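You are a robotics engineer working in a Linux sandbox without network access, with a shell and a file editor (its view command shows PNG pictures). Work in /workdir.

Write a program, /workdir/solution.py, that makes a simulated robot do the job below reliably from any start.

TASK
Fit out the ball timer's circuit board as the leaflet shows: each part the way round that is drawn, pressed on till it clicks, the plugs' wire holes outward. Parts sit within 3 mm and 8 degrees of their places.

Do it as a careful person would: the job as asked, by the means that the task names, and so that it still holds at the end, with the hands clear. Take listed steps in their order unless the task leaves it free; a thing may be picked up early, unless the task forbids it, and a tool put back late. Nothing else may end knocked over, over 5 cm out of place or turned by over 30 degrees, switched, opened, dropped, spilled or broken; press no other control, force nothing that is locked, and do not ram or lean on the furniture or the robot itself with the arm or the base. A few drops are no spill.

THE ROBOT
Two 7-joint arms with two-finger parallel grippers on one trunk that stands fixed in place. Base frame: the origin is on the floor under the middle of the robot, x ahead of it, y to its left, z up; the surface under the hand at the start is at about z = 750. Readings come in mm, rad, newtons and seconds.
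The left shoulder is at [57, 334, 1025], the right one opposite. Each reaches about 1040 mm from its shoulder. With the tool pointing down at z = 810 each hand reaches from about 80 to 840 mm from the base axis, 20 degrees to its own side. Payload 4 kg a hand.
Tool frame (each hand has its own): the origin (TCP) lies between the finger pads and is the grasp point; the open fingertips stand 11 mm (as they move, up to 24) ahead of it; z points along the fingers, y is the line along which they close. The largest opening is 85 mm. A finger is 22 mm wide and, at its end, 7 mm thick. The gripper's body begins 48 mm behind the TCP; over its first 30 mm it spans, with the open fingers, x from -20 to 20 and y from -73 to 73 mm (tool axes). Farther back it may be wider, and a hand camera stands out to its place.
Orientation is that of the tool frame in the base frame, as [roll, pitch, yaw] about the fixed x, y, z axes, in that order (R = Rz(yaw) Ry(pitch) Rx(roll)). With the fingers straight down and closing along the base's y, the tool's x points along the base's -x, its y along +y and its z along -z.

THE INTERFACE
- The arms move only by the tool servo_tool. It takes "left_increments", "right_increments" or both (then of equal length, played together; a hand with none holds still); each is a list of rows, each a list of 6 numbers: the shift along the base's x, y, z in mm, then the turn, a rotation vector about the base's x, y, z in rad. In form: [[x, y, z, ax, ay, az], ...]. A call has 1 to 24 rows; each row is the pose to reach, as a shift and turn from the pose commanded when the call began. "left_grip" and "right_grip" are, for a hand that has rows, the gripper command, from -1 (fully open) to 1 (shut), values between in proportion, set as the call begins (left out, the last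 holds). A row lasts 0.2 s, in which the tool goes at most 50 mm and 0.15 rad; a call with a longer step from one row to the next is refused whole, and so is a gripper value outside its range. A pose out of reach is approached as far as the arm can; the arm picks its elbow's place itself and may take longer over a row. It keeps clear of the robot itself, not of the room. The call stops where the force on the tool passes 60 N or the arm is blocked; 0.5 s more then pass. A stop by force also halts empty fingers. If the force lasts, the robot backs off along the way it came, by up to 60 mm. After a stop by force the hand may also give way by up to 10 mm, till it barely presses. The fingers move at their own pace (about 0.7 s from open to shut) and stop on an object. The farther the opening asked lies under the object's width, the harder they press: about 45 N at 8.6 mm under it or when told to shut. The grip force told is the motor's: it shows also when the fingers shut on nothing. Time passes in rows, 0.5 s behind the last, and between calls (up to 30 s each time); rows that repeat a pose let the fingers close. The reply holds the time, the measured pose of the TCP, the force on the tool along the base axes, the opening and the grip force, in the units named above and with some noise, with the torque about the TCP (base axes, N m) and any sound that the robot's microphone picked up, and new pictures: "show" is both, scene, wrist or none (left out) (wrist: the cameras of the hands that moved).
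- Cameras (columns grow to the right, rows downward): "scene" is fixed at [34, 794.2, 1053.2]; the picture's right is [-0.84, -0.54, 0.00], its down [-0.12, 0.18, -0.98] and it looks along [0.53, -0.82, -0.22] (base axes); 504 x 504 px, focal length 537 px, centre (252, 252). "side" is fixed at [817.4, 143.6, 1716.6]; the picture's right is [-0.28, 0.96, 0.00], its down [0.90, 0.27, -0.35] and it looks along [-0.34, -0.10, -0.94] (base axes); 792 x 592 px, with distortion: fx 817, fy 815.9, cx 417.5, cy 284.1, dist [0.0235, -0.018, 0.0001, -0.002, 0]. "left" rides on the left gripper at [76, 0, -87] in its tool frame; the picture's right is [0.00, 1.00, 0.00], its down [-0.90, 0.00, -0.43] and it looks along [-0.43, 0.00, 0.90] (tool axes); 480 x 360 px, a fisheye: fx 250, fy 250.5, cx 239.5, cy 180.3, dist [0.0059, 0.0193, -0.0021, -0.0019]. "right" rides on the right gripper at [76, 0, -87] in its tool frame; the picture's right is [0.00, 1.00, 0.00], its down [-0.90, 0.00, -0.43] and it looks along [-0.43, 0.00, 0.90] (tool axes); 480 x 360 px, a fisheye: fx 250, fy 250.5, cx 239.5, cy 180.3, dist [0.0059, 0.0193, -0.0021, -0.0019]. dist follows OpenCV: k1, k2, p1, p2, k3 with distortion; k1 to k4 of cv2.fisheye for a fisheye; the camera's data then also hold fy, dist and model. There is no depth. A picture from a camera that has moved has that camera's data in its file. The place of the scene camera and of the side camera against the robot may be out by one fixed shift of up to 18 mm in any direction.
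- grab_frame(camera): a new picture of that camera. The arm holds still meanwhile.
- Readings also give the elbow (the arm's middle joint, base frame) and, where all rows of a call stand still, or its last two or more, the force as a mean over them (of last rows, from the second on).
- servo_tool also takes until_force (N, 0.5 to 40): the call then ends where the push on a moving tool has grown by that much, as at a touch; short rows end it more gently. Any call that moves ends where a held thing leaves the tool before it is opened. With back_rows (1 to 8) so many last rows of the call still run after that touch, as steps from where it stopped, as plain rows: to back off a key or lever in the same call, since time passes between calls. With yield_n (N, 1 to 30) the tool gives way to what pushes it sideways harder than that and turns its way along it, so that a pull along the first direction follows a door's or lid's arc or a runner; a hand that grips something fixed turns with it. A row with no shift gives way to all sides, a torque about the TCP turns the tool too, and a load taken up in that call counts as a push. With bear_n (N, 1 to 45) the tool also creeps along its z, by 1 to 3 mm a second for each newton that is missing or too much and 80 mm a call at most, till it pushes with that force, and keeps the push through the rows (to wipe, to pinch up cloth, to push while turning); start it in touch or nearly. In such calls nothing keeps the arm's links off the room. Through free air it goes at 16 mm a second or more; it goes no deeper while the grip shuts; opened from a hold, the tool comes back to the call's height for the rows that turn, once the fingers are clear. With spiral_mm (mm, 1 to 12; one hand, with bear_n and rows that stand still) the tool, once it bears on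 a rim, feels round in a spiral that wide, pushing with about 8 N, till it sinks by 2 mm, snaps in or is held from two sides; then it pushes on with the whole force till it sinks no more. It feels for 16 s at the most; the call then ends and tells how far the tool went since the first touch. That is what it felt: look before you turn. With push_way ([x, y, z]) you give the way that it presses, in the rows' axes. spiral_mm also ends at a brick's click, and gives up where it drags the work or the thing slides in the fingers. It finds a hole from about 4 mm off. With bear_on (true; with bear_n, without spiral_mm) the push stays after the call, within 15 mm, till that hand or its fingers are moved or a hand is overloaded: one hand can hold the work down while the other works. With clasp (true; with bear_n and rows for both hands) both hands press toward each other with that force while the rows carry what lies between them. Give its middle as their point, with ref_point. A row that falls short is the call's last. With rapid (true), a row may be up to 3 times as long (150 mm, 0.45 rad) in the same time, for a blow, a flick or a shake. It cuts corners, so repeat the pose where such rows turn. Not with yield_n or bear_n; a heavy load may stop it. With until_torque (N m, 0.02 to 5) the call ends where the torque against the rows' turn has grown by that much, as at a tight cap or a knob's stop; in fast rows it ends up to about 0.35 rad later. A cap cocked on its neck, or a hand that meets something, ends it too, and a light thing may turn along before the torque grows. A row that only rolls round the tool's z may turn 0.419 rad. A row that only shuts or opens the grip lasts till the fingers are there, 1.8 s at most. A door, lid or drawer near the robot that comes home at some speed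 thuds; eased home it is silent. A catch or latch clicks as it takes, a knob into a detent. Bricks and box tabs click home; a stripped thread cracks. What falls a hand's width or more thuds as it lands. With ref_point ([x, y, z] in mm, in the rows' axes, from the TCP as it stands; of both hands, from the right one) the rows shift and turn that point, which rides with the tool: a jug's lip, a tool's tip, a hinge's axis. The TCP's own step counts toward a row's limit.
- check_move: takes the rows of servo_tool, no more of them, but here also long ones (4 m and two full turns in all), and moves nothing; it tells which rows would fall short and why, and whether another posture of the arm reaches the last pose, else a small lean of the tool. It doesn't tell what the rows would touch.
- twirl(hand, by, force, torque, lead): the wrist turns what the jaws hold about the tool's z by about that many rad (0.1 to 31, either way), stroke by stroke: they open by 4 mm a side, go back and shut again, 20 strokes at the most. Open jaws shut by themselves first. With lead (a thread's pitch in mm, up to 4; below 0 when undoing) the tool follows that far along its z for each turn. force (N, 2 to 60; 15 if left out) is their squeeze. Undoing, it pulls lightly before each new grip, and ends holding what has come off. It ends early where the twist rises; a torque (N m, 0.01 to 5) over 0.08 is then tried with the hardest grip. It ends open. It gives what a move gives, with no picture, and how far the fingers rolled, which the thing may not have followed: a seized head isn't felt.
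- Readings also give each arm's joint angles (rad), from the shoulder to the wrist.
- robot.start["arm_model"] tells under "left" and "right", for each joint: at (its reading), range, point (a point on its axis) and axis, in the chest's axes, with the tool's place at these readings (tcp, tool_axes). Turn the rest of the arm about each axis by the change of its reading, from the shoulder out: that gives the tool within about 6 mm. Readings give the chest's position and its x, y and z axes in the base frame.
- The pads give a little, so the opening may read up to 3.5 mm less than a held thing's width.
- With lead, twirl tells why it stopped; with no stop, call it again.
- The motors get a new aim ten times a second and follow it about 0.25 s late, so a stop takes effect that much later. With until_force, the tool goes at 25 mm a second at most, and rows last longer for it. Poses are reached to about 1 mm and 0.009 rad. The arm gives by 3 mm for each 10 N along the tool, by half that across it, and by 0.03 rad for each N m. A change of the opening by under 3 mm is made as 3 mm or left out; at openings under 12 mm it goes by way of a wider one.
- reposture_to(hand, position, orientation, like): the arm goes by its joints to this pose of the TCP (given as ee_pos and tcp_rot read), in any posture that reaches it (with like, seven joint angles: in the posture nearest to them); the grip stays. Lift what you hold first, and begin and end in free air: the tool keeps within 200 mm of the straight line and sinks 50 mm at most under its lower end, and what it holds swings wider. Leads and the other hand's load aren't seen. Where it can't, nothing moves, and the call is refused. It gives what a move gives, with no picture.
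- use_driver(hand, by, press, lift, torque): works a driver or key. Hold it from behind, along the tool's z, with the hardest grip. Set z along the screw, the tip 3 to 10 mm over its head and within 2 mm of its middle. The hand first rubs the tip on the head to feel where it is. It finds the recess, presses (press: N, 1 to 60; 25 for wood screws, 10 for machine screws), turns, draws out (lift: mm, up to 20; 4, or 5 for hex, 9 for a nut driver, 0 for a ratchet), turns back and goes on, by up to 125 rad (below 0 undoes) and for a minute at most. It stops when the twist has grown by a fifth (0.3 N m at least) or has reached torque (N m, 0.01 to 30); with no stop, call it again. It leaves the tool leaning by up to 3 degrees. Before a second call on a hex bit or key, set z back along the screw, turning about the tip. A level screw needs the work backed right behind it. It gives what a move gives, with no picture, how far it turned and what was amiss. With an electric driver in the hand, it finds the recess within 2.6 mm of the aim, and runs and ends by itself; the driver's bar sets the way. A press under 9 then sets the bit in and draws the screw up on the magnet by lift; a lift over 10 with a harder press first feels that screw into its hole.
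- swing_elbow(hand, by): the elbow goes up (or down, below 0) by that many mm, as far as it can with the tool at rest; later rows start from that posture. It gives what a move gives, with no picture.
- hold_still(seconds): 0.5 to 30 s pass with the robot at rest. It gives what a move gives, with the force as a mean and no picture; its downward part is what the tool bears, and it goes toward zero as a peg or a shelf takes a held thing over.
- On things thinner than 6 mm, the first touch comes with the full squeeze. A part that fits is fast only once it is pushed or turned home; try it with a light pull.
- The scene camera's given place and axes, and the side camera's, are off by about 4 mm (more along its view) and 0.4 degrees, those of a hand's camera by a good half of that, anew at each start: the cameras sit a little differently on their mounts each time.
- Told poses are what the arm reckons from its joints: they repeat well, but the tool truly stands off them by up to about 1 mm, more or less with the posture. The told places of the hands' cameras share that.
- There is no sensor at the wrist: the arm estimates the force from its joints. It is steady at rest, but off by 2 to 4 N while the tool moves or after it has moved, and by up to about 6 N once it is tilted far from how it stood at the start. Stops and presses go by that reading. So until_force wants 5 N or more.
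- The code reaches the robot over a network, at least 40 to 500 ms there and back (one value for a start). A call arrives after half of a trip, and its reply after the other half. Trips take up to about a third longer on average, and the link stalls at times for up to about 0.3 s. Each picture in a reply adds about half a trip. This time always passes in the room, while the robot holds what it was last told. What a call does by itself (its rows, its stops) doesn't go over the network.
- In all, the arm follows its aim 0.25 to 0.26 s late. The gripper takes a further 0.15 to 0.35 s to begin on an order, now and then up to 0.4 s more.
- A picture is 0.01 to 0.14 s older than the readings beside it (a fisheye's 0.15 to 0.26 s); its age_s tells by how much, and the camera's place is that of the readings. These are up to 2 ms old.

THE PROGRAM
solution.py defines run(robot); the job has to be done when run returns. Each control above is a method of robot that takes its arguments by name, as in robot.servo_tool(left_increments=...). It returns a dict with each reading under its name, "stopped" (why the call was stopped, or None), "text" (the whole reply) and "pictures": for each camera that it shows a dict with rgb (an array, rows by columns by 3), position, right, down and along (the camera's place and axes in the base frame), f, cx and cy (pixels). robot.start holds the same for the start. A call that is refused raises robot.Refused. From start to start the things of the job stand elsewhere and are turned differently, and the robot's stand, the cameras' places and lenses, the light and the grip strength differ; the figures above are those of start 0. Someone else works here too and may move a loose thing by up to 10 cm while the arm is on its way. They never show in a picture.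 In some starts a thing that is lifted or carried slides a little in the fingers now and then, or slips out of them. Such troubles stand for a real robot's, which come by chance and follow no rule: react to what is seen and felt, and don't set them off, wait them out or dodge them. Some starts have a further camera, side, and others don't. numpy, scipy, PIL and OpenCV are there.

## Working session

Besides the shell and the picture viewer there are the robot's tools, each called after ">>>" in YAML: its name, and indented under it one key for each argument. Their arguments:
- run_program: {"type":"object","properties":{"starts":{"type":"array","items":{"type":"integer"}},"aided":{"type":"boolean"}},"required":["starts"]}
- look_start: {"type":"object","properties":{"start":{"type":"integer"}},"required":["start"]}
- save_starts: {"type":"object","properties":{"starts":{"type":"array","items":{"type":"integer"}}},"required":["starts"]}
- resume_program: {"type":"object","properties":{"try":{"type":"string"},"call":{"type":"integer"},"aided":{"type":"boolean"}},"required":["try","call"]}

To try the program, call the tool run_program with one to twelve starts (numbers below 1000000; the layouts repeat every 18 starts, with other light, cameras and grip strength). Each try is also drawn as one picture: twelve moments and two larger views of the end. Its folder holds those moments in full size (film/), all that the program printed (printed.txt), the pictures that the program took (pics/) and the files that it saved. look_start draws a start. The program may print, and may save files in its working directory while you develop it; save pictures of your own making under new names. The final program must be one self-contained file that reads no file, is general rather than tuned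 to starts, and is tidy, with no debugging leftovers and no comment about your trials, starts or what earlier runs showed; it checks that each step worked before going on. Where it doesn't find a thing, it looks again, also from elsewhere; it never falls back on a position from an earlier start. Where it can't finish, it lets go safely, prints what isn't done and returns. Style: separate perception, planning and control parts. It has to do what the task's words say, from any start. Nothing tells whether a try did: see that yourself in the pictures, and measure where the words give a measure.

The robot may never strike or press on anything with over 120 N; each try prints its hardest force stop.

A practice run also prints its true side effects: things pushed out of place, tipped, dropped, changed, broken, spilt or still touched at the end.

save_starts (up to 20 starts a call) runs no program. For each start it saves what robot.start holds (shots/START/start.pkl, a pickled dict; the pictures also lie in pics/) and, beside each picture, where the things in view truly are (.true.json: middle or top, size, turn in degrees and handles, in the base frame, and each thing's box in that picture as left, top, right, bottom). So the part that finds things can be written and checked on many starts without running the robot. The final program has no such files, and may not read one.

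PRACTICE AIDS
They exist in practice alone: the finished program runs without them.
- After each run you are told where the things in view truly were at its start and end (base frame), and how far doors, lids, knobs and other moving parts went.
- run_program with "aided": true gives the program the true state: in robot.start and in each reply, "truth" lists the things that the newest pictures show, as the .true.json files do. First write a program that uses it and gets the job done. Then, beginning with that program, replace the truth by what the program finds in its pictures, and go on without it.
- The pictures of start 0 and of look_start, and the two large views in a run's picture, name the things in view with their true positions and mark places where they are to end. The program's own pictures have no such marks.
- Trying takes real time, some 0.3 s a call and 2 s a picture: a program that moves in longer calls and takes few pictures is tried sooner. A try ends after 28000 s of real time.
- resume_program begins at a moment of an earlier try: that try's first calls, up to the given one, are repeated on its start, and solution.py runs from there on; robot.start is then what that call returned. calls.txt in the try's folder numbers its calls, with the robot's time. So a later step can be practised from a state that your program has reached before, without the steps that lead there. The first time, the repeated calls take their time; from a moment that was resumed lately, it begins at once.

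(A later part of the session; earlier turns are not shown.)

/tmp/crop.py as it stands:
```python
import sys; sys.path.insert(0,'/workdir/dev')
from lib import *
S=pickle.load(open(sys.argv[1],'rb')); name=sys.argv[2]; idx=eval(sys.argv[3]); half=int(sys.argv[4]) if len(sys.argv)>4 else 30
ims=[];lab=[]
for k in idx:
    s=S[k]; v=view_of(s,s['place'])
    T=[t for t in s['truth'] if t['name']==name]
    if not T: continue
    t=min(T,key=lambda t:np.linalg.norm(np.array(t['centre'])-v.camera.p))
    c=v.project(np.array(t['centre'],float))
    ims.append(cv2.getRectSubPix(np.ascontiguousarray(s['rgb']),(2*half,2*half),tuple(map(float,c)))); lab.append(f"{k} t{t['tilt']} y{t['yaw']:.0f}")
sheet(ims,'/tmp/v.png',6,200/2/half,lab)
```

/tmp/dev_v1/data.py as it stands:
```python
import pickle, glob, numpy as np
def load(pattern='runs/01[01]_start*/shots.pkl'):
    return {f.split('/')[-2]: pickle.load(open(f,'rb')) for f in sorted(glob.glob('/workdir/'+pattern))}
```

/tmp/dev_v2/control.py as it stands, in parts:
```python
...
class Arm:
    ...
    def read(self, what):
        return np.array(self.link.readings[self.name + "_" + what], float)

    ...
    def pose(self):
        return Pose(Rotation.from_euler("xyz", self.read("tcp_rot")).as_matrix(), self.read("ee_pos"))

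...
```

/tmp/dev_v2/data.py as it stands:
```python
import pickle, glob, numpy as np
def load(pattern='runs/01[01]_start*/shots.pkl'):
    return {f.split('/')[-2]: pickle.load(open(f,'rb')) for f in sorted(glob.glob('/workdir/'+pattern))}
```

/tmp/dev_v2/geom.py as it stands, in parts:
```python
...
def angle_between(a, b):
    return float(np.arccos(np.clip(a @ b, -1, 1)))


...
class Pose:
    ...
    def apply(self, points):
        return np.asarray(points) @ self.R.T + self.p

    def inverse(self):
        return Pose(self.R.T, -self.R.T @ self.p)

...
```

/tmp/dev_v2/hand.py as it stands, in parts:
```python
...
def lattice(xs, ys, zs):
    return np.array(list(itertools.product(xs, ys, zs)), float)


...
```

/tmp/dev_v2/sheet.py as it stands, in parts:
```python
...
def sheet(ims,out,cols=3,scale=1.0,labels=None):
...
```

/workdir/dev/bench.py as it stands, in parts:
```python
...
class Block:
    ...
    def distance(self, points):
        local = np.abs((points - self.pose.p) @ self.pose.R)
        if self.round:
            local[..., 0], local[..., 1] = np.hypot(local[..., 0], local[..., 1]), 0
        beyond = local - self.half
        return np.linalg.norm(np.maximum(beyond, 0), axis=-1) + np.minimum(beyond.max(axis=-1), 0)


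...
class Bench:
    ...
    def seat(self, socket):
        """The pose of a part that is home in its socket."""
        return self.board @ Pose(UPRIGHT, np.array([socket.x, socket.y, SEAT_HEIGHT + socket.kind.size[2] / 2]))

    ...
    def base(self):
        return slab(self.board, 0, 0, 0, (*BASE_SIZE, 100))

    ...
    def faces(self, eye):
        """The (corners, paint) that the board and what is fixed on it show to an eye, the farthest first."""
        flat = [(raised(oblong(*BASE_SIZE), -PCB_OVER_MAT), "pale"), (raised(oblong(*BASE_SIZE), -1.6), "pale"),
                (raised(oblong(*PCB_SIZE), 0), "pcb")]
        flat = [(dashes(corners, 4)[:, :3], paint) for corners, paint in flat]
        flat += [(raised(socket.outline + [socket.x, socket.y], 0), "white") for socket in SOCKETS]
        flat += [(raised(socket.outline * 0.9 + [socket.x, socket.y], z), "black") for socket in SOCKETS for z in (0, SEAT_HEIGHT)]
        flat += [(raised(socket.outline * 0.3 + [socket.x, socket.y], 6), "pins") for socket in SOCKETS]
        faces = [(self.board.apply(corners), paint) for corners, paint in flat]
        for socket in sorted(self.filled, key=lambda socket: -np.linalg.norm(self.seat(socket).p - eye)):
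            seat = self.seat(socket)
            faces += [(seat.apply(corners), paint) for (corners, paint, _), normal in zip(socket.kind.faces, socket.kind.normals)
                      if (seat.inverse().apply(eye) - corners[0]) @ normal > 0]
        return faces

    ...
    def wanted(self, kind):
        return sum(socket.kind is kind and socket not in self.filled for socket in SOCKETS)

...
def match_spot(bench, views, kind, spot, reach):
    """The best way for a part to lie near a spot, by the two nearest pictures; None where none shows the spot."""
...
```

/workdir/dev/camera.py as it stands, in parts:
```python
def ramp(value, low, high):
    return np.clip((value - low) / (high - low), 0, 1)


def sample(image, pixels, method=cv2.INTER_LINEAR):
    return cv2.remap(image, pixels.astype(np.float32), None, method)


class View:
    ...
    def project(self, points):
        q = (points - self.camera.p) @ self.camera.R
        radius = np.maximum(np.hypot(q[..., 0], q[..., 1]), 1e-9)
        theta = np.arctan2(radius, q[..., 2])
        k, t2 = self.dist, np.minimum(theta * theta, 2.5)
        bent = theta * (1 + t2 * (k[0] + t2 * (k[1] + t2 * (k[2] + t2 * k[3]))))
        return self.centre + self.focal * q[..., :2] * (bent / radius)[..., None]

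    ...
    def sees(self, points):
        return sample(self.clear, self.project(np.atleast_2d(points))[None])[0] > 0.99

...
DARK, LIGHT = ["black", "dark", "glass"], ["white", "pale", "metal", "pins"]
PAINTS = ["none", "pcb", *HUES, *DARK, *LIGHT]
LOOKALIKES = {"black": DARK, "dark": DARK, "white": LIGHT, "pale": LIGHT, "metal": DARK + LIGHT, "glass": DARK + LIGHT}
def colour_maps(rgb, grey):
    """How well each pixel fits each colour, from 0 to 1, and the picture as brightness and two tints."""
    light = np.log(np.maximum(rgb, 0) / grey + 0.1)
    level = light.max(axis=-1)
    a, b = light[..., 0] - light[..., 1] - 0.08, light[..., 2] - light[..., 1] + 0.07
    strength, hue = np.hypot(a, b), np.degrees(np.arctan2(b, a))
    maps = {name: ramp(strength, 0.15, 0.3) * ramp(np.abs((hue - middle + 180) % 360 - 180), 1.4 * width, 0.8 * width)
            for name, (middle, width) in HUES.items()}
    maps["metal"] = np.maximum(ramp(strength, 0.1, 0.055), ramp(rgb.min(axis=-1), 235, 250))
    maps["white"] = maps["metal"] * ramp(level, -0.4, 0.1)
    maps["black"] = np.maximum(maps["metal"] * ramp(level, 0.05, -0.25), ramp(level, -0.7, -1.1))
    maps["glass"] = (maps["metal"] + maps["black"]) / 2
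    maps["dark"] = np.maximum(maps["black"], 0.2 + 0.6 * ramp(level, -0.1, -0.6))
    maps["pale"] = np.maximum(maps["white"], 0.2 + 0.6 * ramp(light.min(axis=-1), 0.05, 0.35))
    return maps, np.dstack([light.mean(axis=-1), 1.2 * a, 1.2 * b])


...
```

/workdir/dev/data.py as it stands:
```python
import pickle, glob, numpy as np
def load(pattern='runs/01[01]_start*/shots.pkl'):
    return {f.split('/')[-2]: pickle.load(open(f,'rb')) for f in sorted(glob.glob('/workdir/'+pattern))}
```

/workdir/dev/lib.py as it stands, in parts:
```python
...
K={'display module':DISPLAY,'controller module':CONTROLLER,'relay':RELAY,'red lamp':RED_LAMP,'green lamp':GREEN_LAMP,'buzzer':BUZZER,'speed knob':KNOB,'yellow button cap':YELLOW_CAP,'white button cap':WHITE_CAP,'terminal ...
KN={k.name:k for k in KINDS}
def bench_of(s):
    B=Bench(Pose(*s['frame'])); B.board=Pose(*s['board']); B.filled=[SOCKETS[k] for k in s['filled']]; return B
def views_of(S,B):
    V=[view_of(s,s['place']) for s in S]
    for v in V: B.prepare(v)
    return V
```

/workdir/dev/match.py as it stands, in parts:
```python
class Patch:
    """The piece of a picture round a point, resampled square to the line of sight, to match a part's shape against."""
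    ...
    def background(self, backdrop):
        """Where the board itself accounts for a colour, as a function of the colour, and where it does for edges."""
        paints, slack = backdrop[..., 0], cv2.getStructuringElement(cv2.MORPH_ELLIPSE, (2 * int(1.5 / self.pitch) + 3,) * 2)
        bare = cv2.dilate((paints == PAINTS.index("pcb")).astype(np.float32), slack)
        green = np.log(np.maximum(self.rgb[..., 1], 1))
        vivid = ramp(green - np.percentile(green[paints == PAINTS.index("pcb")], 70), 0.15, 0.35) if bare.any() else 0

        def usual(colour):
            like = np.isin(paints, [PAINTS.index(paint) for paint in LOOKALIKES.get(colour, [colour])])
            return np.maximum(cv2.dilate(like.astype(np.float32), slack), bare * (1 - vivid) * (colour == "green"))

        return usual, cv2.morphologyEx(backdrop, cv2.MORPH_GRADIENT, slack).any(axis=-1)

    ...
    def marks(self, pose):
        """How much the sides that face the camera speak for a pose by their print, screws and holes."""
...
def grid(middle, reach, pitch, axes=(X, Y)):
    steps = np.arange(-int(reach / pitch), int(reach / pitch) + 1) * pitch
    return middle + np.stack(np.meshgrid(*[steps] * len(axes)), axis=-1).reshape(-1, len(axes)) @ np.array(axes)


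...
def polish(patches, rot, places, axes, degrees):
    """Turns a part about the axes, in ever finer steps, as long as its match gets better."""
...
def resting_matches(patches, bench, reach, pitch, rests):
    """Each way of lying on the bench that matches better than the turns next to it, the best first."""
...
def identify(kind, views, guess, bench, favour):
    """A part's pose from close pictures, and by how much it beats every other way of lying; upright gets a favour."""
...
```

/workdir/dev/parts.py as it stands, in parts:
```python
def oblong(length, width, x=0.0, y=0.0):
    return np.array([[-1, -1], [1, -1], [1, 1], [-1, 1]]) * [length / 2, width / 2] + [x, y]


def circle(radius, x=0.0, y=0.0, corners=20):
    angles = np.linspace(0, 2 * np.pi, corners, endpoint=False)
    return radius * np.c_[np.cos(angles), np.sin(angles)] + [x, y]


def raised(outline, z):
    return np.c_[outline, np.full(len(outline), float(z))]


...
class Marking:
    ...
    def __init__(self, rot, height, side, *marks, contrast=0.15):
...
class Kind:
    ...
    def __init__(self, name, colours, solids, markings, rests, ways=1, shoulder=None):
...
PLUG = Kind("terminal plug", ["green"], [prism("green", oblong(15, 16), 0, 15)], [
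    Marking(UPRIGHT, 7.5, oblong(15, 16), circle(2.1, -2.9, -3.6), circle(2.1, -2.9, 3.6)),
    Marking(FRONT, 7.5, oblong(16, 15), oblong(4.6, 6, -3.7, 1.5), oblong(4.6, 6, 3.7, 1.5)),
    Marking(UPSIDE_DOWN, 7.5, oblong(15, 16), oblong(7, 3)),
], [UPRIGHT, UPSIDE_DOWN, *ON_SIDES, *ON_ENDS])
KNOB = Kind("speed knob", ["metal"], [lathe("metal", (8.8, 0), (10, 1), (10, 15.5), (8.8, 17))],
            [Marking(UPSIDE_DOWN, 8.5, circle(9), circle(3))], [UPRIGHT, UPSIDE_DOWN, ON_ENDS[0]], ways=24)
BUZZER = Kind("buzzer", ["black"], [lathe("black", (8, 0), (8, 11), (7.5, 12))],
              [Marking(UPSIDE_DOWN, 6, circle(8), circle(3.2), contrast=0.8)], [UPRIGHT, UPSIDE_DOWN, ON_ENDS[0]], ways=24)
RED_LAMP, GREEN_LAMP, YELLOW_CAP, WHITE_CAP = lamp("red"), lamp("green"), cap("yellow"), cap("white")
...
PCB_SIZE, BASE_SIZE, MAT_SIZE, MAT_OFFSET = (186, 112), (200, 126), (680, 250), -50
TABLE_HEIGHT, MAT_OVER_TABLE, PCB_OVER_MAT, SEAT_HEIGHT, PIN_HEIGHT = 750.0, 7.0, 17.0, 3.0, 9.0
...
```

View /tmp/v.png

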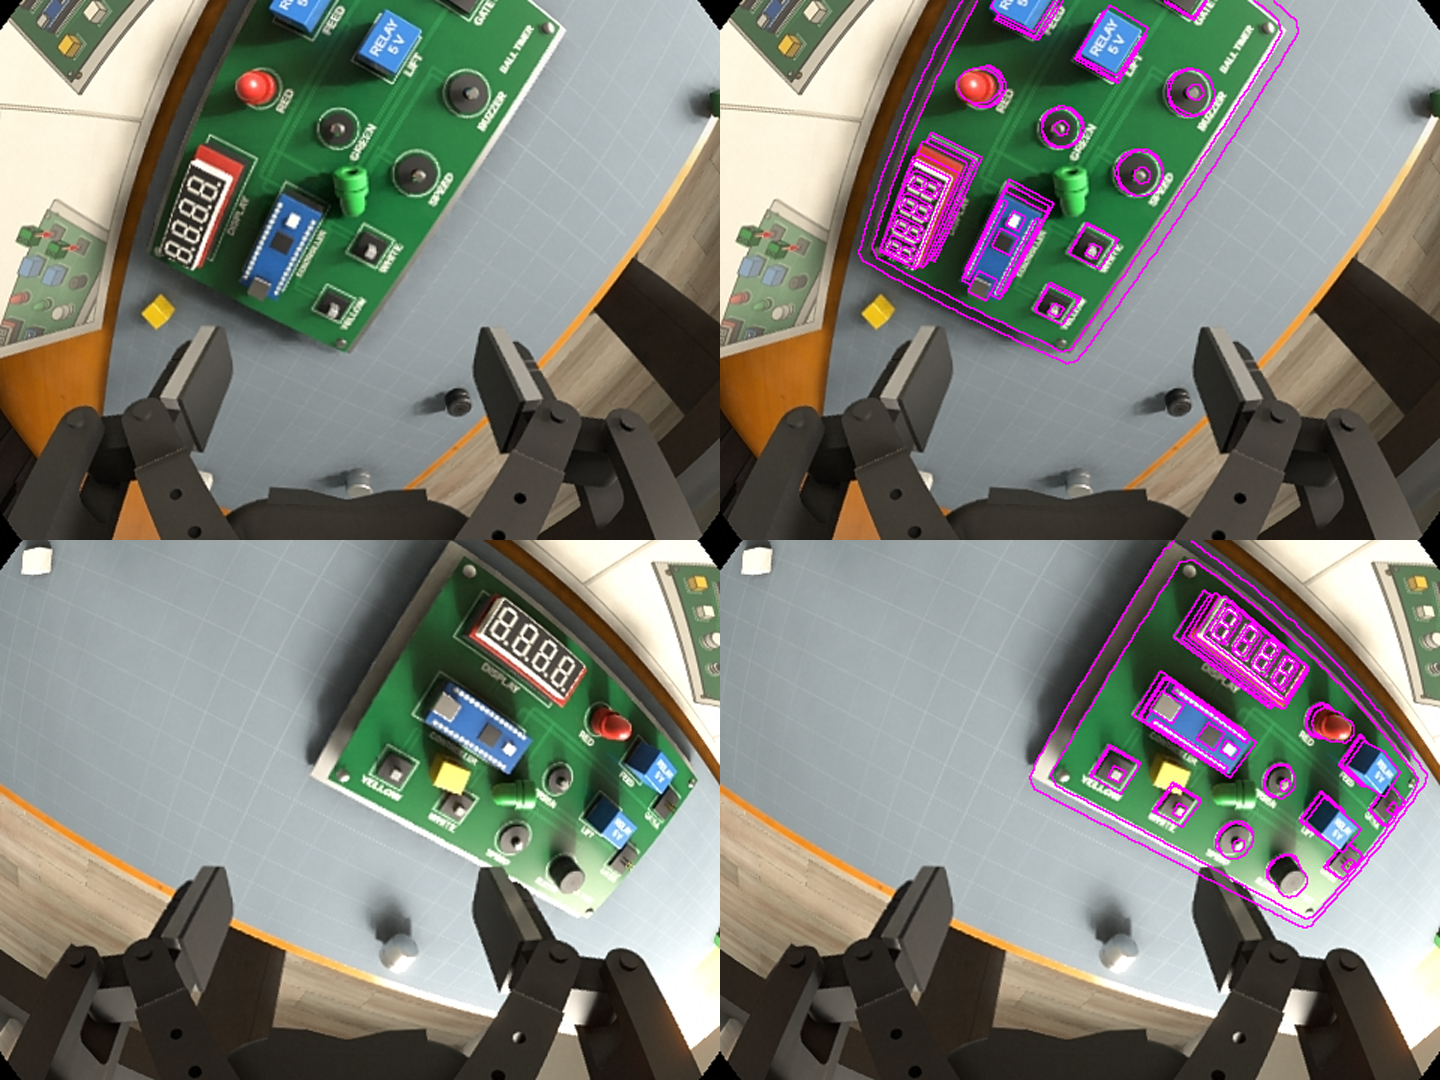

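```bash
cd /workdir/dev; sed -i 's/(raised(oblong(\*BASE_SIZE), -1.6), "pale")/(raised(oblong(*BASE_SIZE), -8), "pale")/' bench.py; cat > /tmp/d2.py <<'E'
import sys; sys.path.insert(0,'/workdir/dev')
from lib import *
def best_on_board(B,V,kind):
    tiles = B.board.apply(lattice(np.arange(-90, 91, 30), np.arange(-45, 46, 30), [9]))
    return sorted(filter(None,[match_spot(B, V, kind, tile, 16) for tile in tiles]),reverse=True)
for f in sys.argv[1:]:
    S=pickle.load(open(f'/workdir/runs/{f}/shots.pkl','rb'))
    for k in range(3,len(S)):
        if all(S[j]['tag']=='drop' for j in range(k-3,k+1)):
            B=bench_of(S[k]); V=views_of(S[k-3:k+1],B); kind=KN[S[k]['kind']]
            T=[np.array(t['centre'],float) for s in S[k-3:k+1] for t in s['truth'] if K.get(t['name']) is kind and all(np.linalg.norm(B.seat(x).p-t['centre'])>6 for x in B.filled) and B.base.distance(np.r_[t['centre'][:2],760])<0]
            t0=time.time(); M=best_on_board(B,V,kind)
            good=[m for m in M if T and np.linalg.norm(m.pose.p-T[0])<10]; bad=[m for m in M if not T or np.linalg.norm(m.pose.p-T[0])>kind.radius+8]
            print(f[-2:],k,f'{kind.name[:12]:12}', 'true', f'{good[0].share:.2f} {np.linalg.norm(good[0].pose.p-T[0]):.1f}' if good else 'MISS' if T else '-', 'false %.2f'%bad[0].share, np.round(B.board.inverse().apply(bad[0].pose.p)), '%.0fs'%(time.time()-t0),flush=True)
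E
(OMP_NUM_THREADS=1 python3 /tmp/d2.py 021_start27 > /tmp/o1 2>&1 & OMP_NUM_THREADS=1 python3 /tmp/d2.py 021_start28 > /tmp/o2 2>&1; wait); cat /tmp/o1 /tmp/o2
```

```text
27 15 display      true 0.42 1.5 false 0.37 [-15.  62.  19.] 166s
27 32 controller   true 0.59 0.5 false 0.36 [-47.  51.  28.] 141s
27 59 relay        true 0.58 0.9 false 0.04 [-107.   61.   27.] 19s
27 78 relay        true 0.64 2.1 false 0.04 [-106.   58.   28.] 19s
27 102 red lamp     true 0.68 1.2 false 0.32 [ 13. -32.  28.] 7s
27 121 green lamp   true 0.48 1.2 false 0.26 [-89.  31.   5.] 7s
27 143 buzzer       true 0.67 1.4 false 0.43 [25. 55.  8.] 5s
27 156 yellow butto true - false 0.03 [-15.  62.  29.] 7s
27 204 white button true 0.48 0.4 false 0.49 [-47. -24.  25.] 7s
27 272 terminal plu true - false 0.22 [-87.  28.   8.] 16s
28 15 display      true 0.29 1.6 false 0.36 [-6. 62. 19.] 164s
28 26 controller   true 0.29 2.7 false 0.36 [-15.  60.  19.] 143s
28 40 relay        true 0.75 1.1 false 0.04 [-106.   31.   27.] 18s
28 51 relay        true 0.80 3.1 false 0.04 [-106.   31.   28.] 18s
28 65 red lamp     true 0.66 1.3 false 0.03 [-104.   59.   30.] 7s
28 87 green lamp   true 0.50 1.0 false 0.17 [-90.  31.   6.] 7s
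28 219 buzzer       true 0.38 1.8 false 0.32 [-107.   38.   -9.] 5s
28 235 yellow butto true 0.68 1.1 false 0.05 [-106.  -29.  -11.] 7s
28 254 white button true 0.52 2.2 false 0.08 [23. 62. 31.] 6s
28 270 terminal plu true - false 0.20 [-15.  -9.  13.] 15s
28 305 terminal plu true - false 0.24 [-14. -11.   9.] 15s
```

```bash
cd /workdir/dev; cat > /tmp/ed.py <<'E'
import os; os.chdir('/workdir/dev')
def sub(f,a,b):
    s=open(f).read(); assert s.count(a)==1,(f,s.count(a),a); open(f,'w').write(s.replace(a,b))
def between(f,a,b,new):
    s=open(f).read(); i=s.index(a); j=s.index(b,i) if b else len(s); open(f,'w').write(s[:i]+new+s[j:])
E
python3 - <<'E'
exec(open('/tmp/ed.py').read())
sub('camera.py','ramp(level, -0.7, -1.1))','ramp(level, -0.7, -1.1) * ramp(strength, 0.5, 0.3))')
sub('camera.py','PAINTS = ["none", "pcb",','PAINTS = ["none", "any", "pcb",')
sub('match.py','for paint in LOOKALIKES.get(colour, [colour])])','for paint in ["any", *LOOKALIKES.get(colour, [colour])]])')
sub('match.py','cv2.MORPH_GRADIENT, slack).any(axis=-1)','cv2.MORPH_GRADIENT, slack).any(axis=-1) | (paints == PAINTS.index("any"))')
sub('bench.py','''        flat = [(raised(oblong(*BASE_SIZE), -PCB_OVER_MAT), "pale"), (raised(oblong(*BASE_SIZE), -8), "pale"),
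                (raised(oblong(*PCB_SIZE), 0), "pcb")]
''','''        flat = [(raised(oblong(400, 120, 0, 138), -PCB_OVER_MAT), "any"), (raised(oblong(*BASE_SIZE), -PCB_OVER_MAT), "pale"),
                (raised(oblong(*BASE_SIZE), -8), "pale"), (raised(oblong(*PCB_SIZE), 0), "pcb")]
''')
E
cat > /tmp/d3.py <<'E'
import sys; sys.path.insert(0,'/workdir/dev')
from lib import *
rng=np.random.default_rng(0)
def cases(f):
    S=pickle.load(open(f'/workdir/runs/{f}/shots.pkl','rb'))
    seen=set()
    for k in range(1,len(S)):
        if S[k]['tag']=='inspect' and S[k].get('update') and S[k]['update'][0]==2 and S[k]['truth']:
            n=k+1
            while n<len(S) and S[n]['tag']=='inspect' and not S[n].get('update') and not (n+1<len(S) and S[n+1].get('update')): n+=1
            B=bench_of(S[k]); V=views_of(S[k-1:n],B)
            for t in S[k]['truth']:
                kind=K.get(t['name']); c=np.array(t['centre'],float)
                if not kind or any(np.linalg.norm(B.seat(x).p-c)<5 for x in B.filled): continue
                if not all(np.linalg.norm(v.camera.p-c)<175 and v.sees(c+raised(circle(10,corners=6),0)).all() for v in V[:2]): continue
                key=(t['name'],tuple(c),t['tilt'])
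                if key in seen: continue
                seen.add(key)
                yield k,B,V,kind,t,c,B.base.distance(np.r_[c[:2],760])<0
if __name__=='__main__':
  mode=sys.argv[1]
  for f in sys.argv[2:]:
    for k,B,V,kind,t,c,on in cases(f):
        odd=t['tilt']>3 and not (kind.name.endswith('lamp') and not on)
        if mode=='odd' and not (on or odd or kind is KNOB): continue
        if mode=='knob' and kind is not KNOB: continue
        out=[]
        for n in sorted({2,len(V)}):
            p=identify(kind,V[:n],c+rng.normal(0,1.5,3),B,0)
            tilt=np.degrees(angle_between(p.pose.R[:,2],Z)); e=np.linalg.norm(p.pose.p-c)
            out.append(f"n{n} q{p.quality:.2f} m{min(p.margin,99):.0f} t{tilt:.0f} e{e:.1f}"+(' !!' if abs(tilt-t['tilt'])>12 or e>3 else ''))
        print(f[-2:],k,f'{kind.name[:7]:7}','B' if on else '-',f"t{t['tilt']}",'|',' | '.join(out),flush=True)
E
(OMP_NUM_THREADS=1 python3 /tmp/d3.py odd 021_start27 > /tmp/o1 2>&1 & OMP_NUM_THREADS=1 python3 /tmp/d3.py odd 021_start28 > /tmp/o2 2>&1; wait); cat /tmp/o1 /tmp/o2
```

```text
27 17 display B t86 | n2 q0.46 m31 t90 e1.2
27 20 display - t90 | n2 q0.72 m37 t90 e1.3
27 34 control B t10 | n2 q0.51 m99 t0 e0.6
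27 41 relay   - t90 | n2 q0.84 m1 t90 e0.6 | n4 q0.89 m1 t90 e0.6
27 46 relay   - t90 | n2 q0.93 m1 t90 e0.4 | n4 q0.92 m15 t90 e0.2
27 61 relay   B t29 | n2 q0.66 m0 t90 e0.5 !! | n4 q0.59 m0 t90 e0.9 !!
27 80 relay   B t90 | n2 q0.80 m6 t90 e0.4
27 106 red lam B t104 | n2 q0.73 m88 t104 e0.8
27 128 speed k - t0 | n2 q0.74 m16 t0 e1.0
27 145 buzzer  B t0 | n2 q0.49 m10 t0 e0.4 | n4 q0.42 m14 t0 e0.6
27 170 yellow  - t90 | n2 q0.74 m8 t90 e1.5 | n4 q0.73 m20 t90 e1.6
27 175 yellow  - t90 | n2 q0.16 m0 t90 e0.5
27 206 white b B t0 | n2 q0.62 m13 t0 e0.3 | n4 q0.47 m15 t0 e0.4
27 264 termina - t90 | n2 q0.77 m30 t0 e0.3 !!
27 267 termina - t90 | n2 q0.77 m30 t0 e0.5 !!
27 281 termina - t90 | n2 q0.86 m11 t90 e0.3 | n4 q0.88 m31 t90 e0.3
28 17 display B t7 | n2 q0.35 m99 t0 e1.3
28 28 control B t27 | n2 q0.41 m99 t26 e0.4
28 42 relay   B t0 | n2 q0.81 m68 t0 e1.5
28 53 relay   B t0 | n2 q0.84 m32 t0 e1.0
28 91 green l B t104 | n2 q0.44 m57 t104 e1.0
28 129 speed k - t0 | n2 q0.82 m16 t0 e1.5
28 134 speed k - t90 | n2 q0.60 m9 t90 e0.9 | n5 q0.58 m17 t90 e0.6
28 141 speed k B t90 | n2 q0.19 m0 t90 e0.4 | n4 q0.21 m2 t90 e0.5
28 148 speed k - t90 | n2 q0.62 m1 t90 e1.7 | n5 q0.55 m8 t90 e1.5
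28 156 speed k - t90 | n2 q0.60 m1 t90 e1.5 | n4 q0.55 m5 t90 e1.2
28 163 speed k - t90 | n2 q0.54 m9 t90 e1.9 | n5 q0.50 m21 t90 e1.7
28 171 speed k - t90 | n2 q0.61 m0 t90 e1.7 | n4 q0.54 m1 t90 e1.7
28 190 speed k - t90 | n2 q0.54 m1 t90 e0.9 | n5 q0.50 m1 t90 e0.9
28 204 speed k - t90 | n2 q0.59 m1 t90 e1.3 | n4 q0.58 m2 t90 e1.2
28 221 buzzer  B t73 | n2 q0.33 m1 t90 e3.3 !! | n4 q0.28 m1 t90 e1.5 !!
28 256 green l B t90 | n2 q0.39 m24 t104 e1.0 !! | n4 q0.32 m18 t104 e1.1 !!
28 256 white b B t0 | n2 q0.55 m12 t0 e0.8 | n4 q0.49 m15 t0 e0.6
28 288 termina - t90 | n2 q0.92 m0 t90 e0.7 | n5 q0.86 m13 t90 e0.7
28 294 termina - t90 | n2 q0.94 m0 t90 e1.0 | n5 q0.87 m22 t90 e0.5
28 309 termina - t90 | n2 q0.94 m0 t90 e0.3 | n4 q0.88 m12 t90 e0.6
28 314 termina - t90 | n2 q0.92 m0 t90 e1.6 | n5 q0.85 m17 t90 e1.0
28 357 speed k - t90 | n2 q0.66 m1 t90 e1.4 | n4 q0.61 m6 t90 e1.2
28 362 speed k - t90 | n2 q0.61 m1 t90 e1.9 | n4 q0.57 m6 t90 e1.7
28 380 speed k - t90 | n2 q0.64 m1 t90 e1.0 | n4 q0.58 m17 t90 e0.8
28 419 speed k - t92 | n2 q0.62 m8 t90 e0.4 | n4 q0.59 m11 t90 e0.2
28 426 speed k - t92 | n2 q0.59 m2 t90 e1.4 | n5 q0.54 m17 t90 e1.5
```

```bash
cd /workdir/dev; cat > /tmp/d2.py <<'E'
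import sys; sys.path.insert(0,'/workdir/dev')
from lib import *
def best_on_board(B,V,kind):
    tiles = B.board.apply(lattice(np.arange(-90, 91, 30), np.arange(-45, 46, 30), [9]))
    return sorted([m for m in [match_spot(B, V, kind, tile, 16) for tile in tiles] if m and B.base.distance(np.r_[m.pose.p[:2],760])<2],reverse=True)
for f in sys.argv[1:]:
    S=pickle.load(open(f'/workdir/runs/{f}/shots.pkl','rb'))
    for k in range(3,len(S)):
        if all(S[j]['tag']=='drop' for j in range(k-3,k+1)):
          B=bench_of(S[k]); V=views_of(S[k-3:k+1],B); out=[]
          for kind in dict.fromkeys([KN[S[k]['kind']],KNOB,BUZZER,GREEN_LAMP,WHITE_CAP]):
            if not B.wanted(kind): continue
            T=[np.array(t['centre'],float) for s in S[k-3:k+1] for t in s['truth'] if K.get(t['name']) is kind and all(np.linalg.norm(B.seat(x).p-t['centre'])>6 for x in B.filled) and B.base.distance(np.r_[t['centre'][:2],760])<0]
            A=[np.array(t['centre'],float) for s in S[k-3:k+1] for t in s['truth'] if K.get(t['name']) and all(np.linalg.norm(B.seat(x).p-t['centre'])>6 for x in B.filled)]
            M=best_on_board(B,V,kind)
            good=[m for m in M if T and np.linalg.norm(m.pose.p-T[0])<10]; bad=[m for m in M if all(np.linalg.norm(m.pose.p-a)>32 for a in A)]
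            out.append(f'{kind.name[:6]} '+(f'T{good[0].share:.2f} ' if good else 'MISS ' if T else '')+'f%.2f'%bad[0].share+(str(np.round(B.board.inverse().apply(bad[0].pose.p)).astype(int).tolist()).replace(' ','') if bad[0].share>0.24 else ''))
          print(f[-2:],k,' | '.join(out),flush=True)
E
(OMP_NUM_THREADS=1 python3 /tmp/d2.py 021_start27 > /tmp/o1 2>&1 & OMP_NUM_THREADS=1 python3 /tmp/d2.py 021_start28 > /tmp/o2 2>&1; wait); cat /tmp/o1 /tmp/o2;  awk '$1>=2849 && $1<=2905' ../runs/021_start27/log.txt | grep -E "ident|DROP"
```

```text
Still running in the background as job /tmp/bash_jobs.1000/2701c1c3874f (pid 4647).
```

```bash
cat /tmp/bash_jobs.1000/2701c1c3874f/stdout
```

```text
27 15 displa T0.42 f0.12 | speed  f0.00 | buzzer f0.04 | green  f0.09 | white  f-0.05
27 32 contro T0.59 f0.21 | speed  f0.02 | buzzer f0.16 | green  f0.05 | white  f0.04
27 59 relay T0.58 f0.02 | speed  f0.01 | buzzer f0.21 | green  f0.20 | white  f0.08
27 78 relay T0.64 f0.02 | speed  f0.01 | buzzer f0.14 | green  f0.19 | white  f0.07
27 102 red la T0.68 f0.02 | speed  f0.01 | buzzer f0.17 | green  f0.20 | white  f0.07
27 121 green  T0.48 f0.26[-89,31,5] | speed  f0.03 | buzzer f0.12 | white  f0.05
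27 143 buzzer T0.66 f0.23 | white  f0.07
27 156 yellow f0.02 | white  f0.08
27 204 white  T0.48 f0.05
27 272 termin f0.22 | white  T0.52 f0.02
28 15 displa T0.29 f0.11 | speed  f-0.06 | buzzer f0.05 | green  f0.07 | white  f-0.13
28 26 contro T0.29 f0.22 | speed  f0.04 | buzzer f0.20 | green  f0.05 | white  f0.01
28 40 relay T0.75 f0.04 | speed  f0.02 | buzzer f0.08 | green  f0.15 | white  f0.02
28 51 relay T0.80 f0.03 | speed  f0.02 | buzzer f0.07 | green  f0.11 | white  f-0.08
28 65 red la T0.66 f0.02 | speed  f0.01 | buzzer f0.21 | green  f0.13 | white  f0.01
28 87 green  T0.50 f0.17 | speed  f0.03 | buzzer f0.15 | white  f0.04
28 219 buzzer T0.37 f0.23 | speed  f0.03 | green  T0.49 f0.05 | white  f0.04
28 235 yellow T0.68 f0.05 | speed  f0.04 | green  T0.49 f0.08 | white  f0.05
28 254 white  T0.52 f0.04 | speed  f0.05 | green  T0.44 f0.15
28 270 termin f0.05 | speed  f0.05 | green  T0.34 f0.12
28 305 termin f0.17 | speed  f0.04 | green  T0.41 f0.16
2849    DROPPED at [747 -75 831]
2867   ident #257 n2 q 0.87 m 50 err [0.2 -0.4 -0.4] t0/0 y-1
2890    DROPPED at [627 -17.2 839]
2903   ident #260 n2 q 0.84 m 50 err [0.2 0.0 -0.4] t0/0 y0
```

```bash
cd /workdir/runs; awk '$1>=2940 && $1<=3005' 021_start27/log.txt | grep -E "ident"; python3 /tmp/crop.py 021_start27/shots.pkl 'terminal plug' '[256,257,263,264,266,267,280,281,282,283,285,286]' 22
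```

```text
2952   ident #264 n2 q 0.76 m 47 err [0.4 0.0 0.1] t0/90 y0
3001   ident #267 n2 q 0.78 m 44 err [0.2 -0.3 0.4] t0/90 y0
```

View /tmp/v.png

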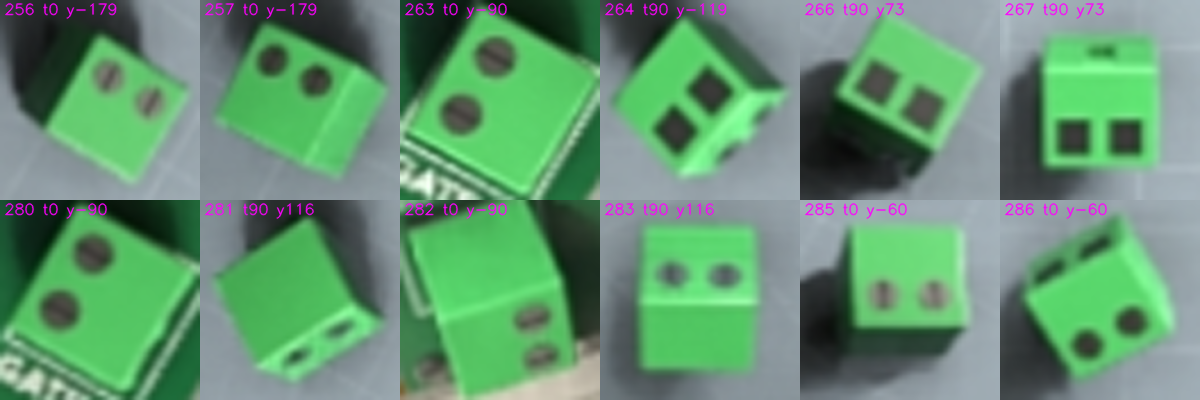

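```bash
cd /workdir/dev; cat > /tmp/d4.py <<'E'
import sys; sys.path.insert(0,'/workdir/dev')
from lib import *
S=pickle.load(open('/workdir/runs/021_start27/shots.pkl','rb'))
ims=[]
for k in (257,260,264,267,286):
    B=bench_of(S[k]); V=views_of(S[k-1:k+1],B)
    t=min([t for t in S[k]['truth'] if t['name']=='terminal plug' and t['centre'][2]<775],key=lambda t:np.linalg.norm(V[1].camera.p-t['centre']))
    p=identify(PLUG,V,np.array(t['centre'],float),B,50)
    for v in V:
        a=np.arange(-10,10,0.1); xx,yy=np.meshgrid(a,a)
        im=sample(v.rgb,v.project(p.pose.apply(np.dstack([xx,yy,0*xx+7.5]))),cv2.INTER_CUBIC)
        ims.append(np.clip(im,0,255).astype(np.uint8))
        g=im[...,1]-im[...,0]; bg=np.median(g[40:160,110:160]); m=(g<bg/2).astype(np.uint8); m[:28]=0;m[172:]=0;m[:,:32]=0;m[:,168:]=0
        n,l,st,c=cv2.connectedComponentsWithStats(m)
        print(k,t['tilt'],[(np.round(c[i]/10-10,1).tolist(),(st[i,2:4]/10).tolist(),st[i,4]/100) for i in range(1,n) if st[i,4]>500])
sheet(ims,'/tmp/v.png',5,1)
E
python3 /tmp/d4.py
```

```text
257 0 [([-2.9, -3.6], [4.4, 4.6], np.float64(15.64)), ([-3.0, 3.6], [4.3, 4.5], np.float64(15.19))]
257 0 [([-2.8, -3.8], [4.2, 4.5], np.float64(14.68)), ([-2.9, 3.5], [4.1, 4.5], np.float64(14.29))]
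260 0 [([-3.1, -3.7], [4.5, 4.7], np.float64(16.4)), ([-3.1, 3.5], [4.3, 4.6], np.float64(15.71))]
260 0 [([-2.9, -4.0], [4.1, 4.4], np.float64(14.09)), ([-2.9, 3.2], [4.0, 4.2], np.float64(13.01))]
264 90 [([-2.5, -3.4], [5.6, 4.9], np.float64(24.25)), ([-2.5, 3.7], [5.6, 4.8], np.float64(23.66))]
264 90 [([-2.7, -3.9], [5.5, 4.8], np.float64(23.1)), ([-2.7, 3.4], [5.4, 4.9], np.float64(23.1))]
267 90 [([-2.7, -3.8], [5.6, 4.7], np.float64(23.53)), ([-2.7, 3.4], [5.6, 4.7], np.float64(23.27))]
267 90 [([-2.5, -3.9], [5.3, 4.5], np.float64(21.4)), ([-2.5, 3.3], [5.2, 4.6], np.float64(21.49))]
286 0 [([-3.1, -3.4], [4.5, 4.7], np.float64(16.69)), ([-3.1, 3.8], [4.5, 4.3], np.float64(15.44))]
286 0 [([-3.1, -3.9], [4.2, 4.2], np.float64(13.81)), ([-3.0, 3.2], [4.2, 4.2], np.float64(13.57))]
```

```bash
cd /workdir/dev; python3 - <<'E'
exec(open('/tmp/ed.py').read())
sub('parts.py','circle(2.1, -2.9, -3.6), circle(2.1, -2.9, 3.6)','circle(2.15, -3, -3.6), circle(2.15, -3, 3.6)')
sub('parts.py','oblong(4.6, 6, -3.7, 1.5), oblong(4.6, 6, 3.7, 1.5)','oblong(4.6, 5.4, -3.6, 2.6), oblong(4.6, 5.4, 3.6, 2.6)')
E
sed -i "s/if mode=='knob' and kind is not KNOB: continue/if mode not in ('odd','all') and mode not in kind.name: continue/" /tmp/d3.py
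(OMP_NUM_THREADS=1 python3 /tmp/d3.py plug 021_start27 014_start38 014_start41 012_start0 013_start22 > /tmp/o1 2>&1 & OMP_NUM_THREADS=1 python3 /tmp/d3.py plug 021_start28 014_start44 014_start48 012_start1 013_start39 > /tmp/o2 2>&1; wait); cat /tmp/o1 /tmp/o2 | sed 's/termina - //' | paste - - | column -t -s $'\t'
```

```text
bash: column: command not found
```

```bash
cat /tmp/o1 /tmp/o2 | sed 's/termina - //' | paste - - 
```

```text
27 91 t0 | n2 q0.73 m24 t0 e0.3	27 252 t0 | n2 q0.81 m25 t0 e0.8
27 260 t0 | n2 q0.85 m24 t0 e0.3	27 264 t90 | n2 q0.76 m3 t0 e0.4 !!
27 267 t90 | n2 q0.79 m1 t0 e0.7 !!	27 276 t0 | n2 q0.77 m27 t0 e0.7
27 281 t90 | n2 q0.86 m10 t90 e0.3 | n4 q0.89 m21 t90 e0.3	27 286 t0 | n2 q0.80 m39 t0 e1.1
38 68 t0 | n2 q0.83 m24 t0 e1.7	38 72 t0 | n2 q0.80 m28 t0 e1.6
41 62 t0 | n2 q0.79 m21 t0 e1.5	41 66 t0 | n2 q0.73 m20 t0 e0.5
28 262 t0 | n2 q0.79 m27 t0 e1.1	28 265 t0 | n2 q0.84 m36 t0 e0.5
28 274 t0 | n2 q0.73 m21 t0 e1.8	28 288 t90 | n2 q0.92 m0 t90 e0.6 | n5 q0.88 m15 t90 e0.9
28 294 t90 | n2 q0.94 m0 t90 e0.8 | n5 q0.88 m21 t90 e0.5	28 300 t0 | n2 q0.81 m37 t0 e0.6
28 309 t90 | n2 q0.94 m0 t90 e0.5 | n4 q0.89 m15 t90 e0.7	28 314 t90 | n2 q0.92 m0 t90 e1.6 | n5 q0.86 m18 t90 e1.1
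28 320 t0 | n2 q0.80 m40 t0 e0.9	44 92 t0 | n2 q0.82 m39 t0 e1.1
44 96 t0 | n2 q0.83 m30 t0 e1.1	48 72 t0 | n2 q0.63 m33 t0 e1.3
48 117 t90 | n2 q0.55 m2 t90 e1.1 | n6 q0.40 m13 t90 e1.4	48 124 t0 | n2 q0.77 m30 t0 e1.3
```

```bash
cd /workdir/dev; cat > /tmp/d5.py <<'E'
import sys; sys.path.insert(0,'/workdir/dev')
from lib import *
S=pickle.load(open('/workdir/runs/021_start27/shots.pkl','rb'))
for k in (260,264,267):
    B=bench_of(S[k]); V=views_of(S[k-1:k+1],B); kind=PLUG
    t=min([t for t in S[k]['truth'] if t['name']=='terminal plug' and t['centre'][2]<775],key=lambda t:np.linalg.norm(V[1].camera.p-t['centre']))
    patches=[Patch(v,np.array(t['centre'],float),kind,12) for v in V]
    peaks = resting_matches(patches, B, 8, np.radians(12), kind.rests); R=[]
    for peak in peaks[:26]:
        m = polish(patches, peak.pose.R, grid(peak.pose.p, 1, 0.25, (X, Y, Z)), [Z], (4, 2))
        ev=[]; full=kind.markings
        for mk in full:
            kind.markings=[mk]; ev.append([round(float(p.marks(m.pose))) for p in patches])
        kind.markings=full
        R.append((m.score+np.sum(ev)/2**.5,m.score,np.round(m.pose.R[2]).tolist(),ev))
    for r in sorted(R,reverse=True)[:3]: print(k,len(peaks),'%.0f %.0f'%r[:2],r[2:])
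E
python3 /tmp/d5.py
```

```text
260 24 377 298 ([0.0, 0.0, 1.0], [[60, 51], [0, 0], [0, 0]])
260 24 354 300 ([1.0, 0.0, 0.0], [[0, 0], [42, 35], [0, 0]])
260 24 299 299 ([-1.0, 0.0, 0.0], [[0, 0], [0, 0], [0, 0]])
264 24 365 287 ([1.0, 0.0, 0.0], [[0, 3], [54, 53], [0, 0]])
264 24 365 287 ([0.0, 0.0, 1.0], [[55, 57], [-2, 0], [0, 0]])
264 24 285 287 ([-1.0, 0.0, 0.0], [[0, -2], [0, 0], [0, 0]])
267 24 350 273 ([1.0, 0.0, 0.0], [[-2, 0], [56, 51], [0, 4]])
267 24 349 273 ([0.0, 0.0, 1.0], [[58, 53], [0, -3], [0, 0]])
267 24 273 273 ([-1.0, 0.0, 0.0], [[-3, 0], [0, 0], [0, 4]])
```

```bash
cd /workdir/dev; python3 - <<'E'
exec(open('/tmp/ed.py').read())
between('parts.py','    PITCH = 0.5','class Kind:','''    def __init__(self, rot, height, side, *marks, contrast=0.15):
        images = np.zeros((2, 251, 251), np.uint8)
        for image, outlines in zip(images, ([side], marks)):
            for outline in outlines:
                cv2.fillConvexPoly(image, np.round(outline * 10 + 125).astype(np.int32), 1)
        rows, columns = 5 * np.array(np.nonzero(cv2.erode(images[0], np.ones((17, 17)))[::5, ::5]))
        self.points = raised((np.c_[columns, rows] - 125) / 10, height) @ rot.T
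        self.normal, self.contrast = rot[:, 2], contrast
        self.marked = cv2.GaussianBlur(images[1].astype(float), (0, 0), 5)[rows, columns]


''')
E
python3 /tmp/d5.py
(OMP_NUM_THREADS=1 python3 /tmp/d3.py plug 021_start27 014_start38 014_start41 012_start0 013_start22 > /tmp/o1 2>&1 & OMP_NUM_THREADS=1 python3 /tmp/d3.py plug 021_start28 014_start44 014_start48 012_start1 013_start39 > /tmp/o2 2>&1; wait); cat /tmp/o1 /tmp/o2 | sed 's/termina - //; s/ q0\.[0-9]*//g; s/ e[0-9.]*//g' | tr '\n' ';'
```

```text
260 24 379 298 ([0.0, 0.0, 1.0], [[61, 53], [0, 0], [0, 0]])
260 24 358 300 ([1.0, 0.0, 0.0], [[0, 0], [45, 38], [0, 0]])
260 24 299 299 ([-1.0, 0.0, 0.0], [[0, 0], [0, 0], [0, 0]])
264 24 369 287 ([1.0, 0.0, 0.0], [[0, 3], [57, 56], [0, 0]])
264 24 360 287 ([0.0, 0.0, 1.0], [[51, 54], [-2, 0], [0, 0]])
264 24 285 287 ([-1.0, 0.0, 0.0], [[0, -2], [0, 0], [0, 0]])
267 24 354 273 ([1.0, 0.0, 0.0], [[-2, 0], [59, 54], [0, 4]])
267 24 346 273 ([0.0, 0.0, 1.0], [[56, 50], [0, -3], [0, 0]])
267 24 273 273 ([-1.0, 0.0, 0.0], [[-3, 0], [0, 0], [0, 4]])
27 91 t0 | n2 m20 t0;27 252 t0 | n2 m23 t0;27 260 t0 | n2 m22 t0;27 264 t90 | n2 m6 t90;27 267 t90 | n2 m6 t90;27 276 t0 | n2 m27 t0;27 281 t90 | n2 m11 t90 | n4 m20 t90;27 286 t0 | n2 m39 t0;38 68 t0 | n2 m23 t0;38 72 t0 | n2 m26 t0;41 62 t0 | n2 m17 t0;41 66 t0 | n2 m20 t0;28 262 t0 | n2 m24 t0;28 265 t0 | n2 m35 t0;28 274 t0 | n2 m17 t0;28 288 t90 | n2 m0 t90 | n5 m15 t90;28 294 t90 | n2 m0 t90 | n5 m20 t90;28 300 t0 | n2 m35 t0;28 309 t90 | n2 m0 t90 | n4 m15 t90;28 314 t90 | n2 m0 t90 | n5 m16 t90;28 320 t0 | n2 m38 t0;44 92 t0 | n2 m40 t0;44 96 t0 | n2 m30 t0;48 72 t0 | n2 m32 t0;48 117 t90 | n2 m2 t90 | n6 m13 t90;48 124 t0 | n2 m26 t0;
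```

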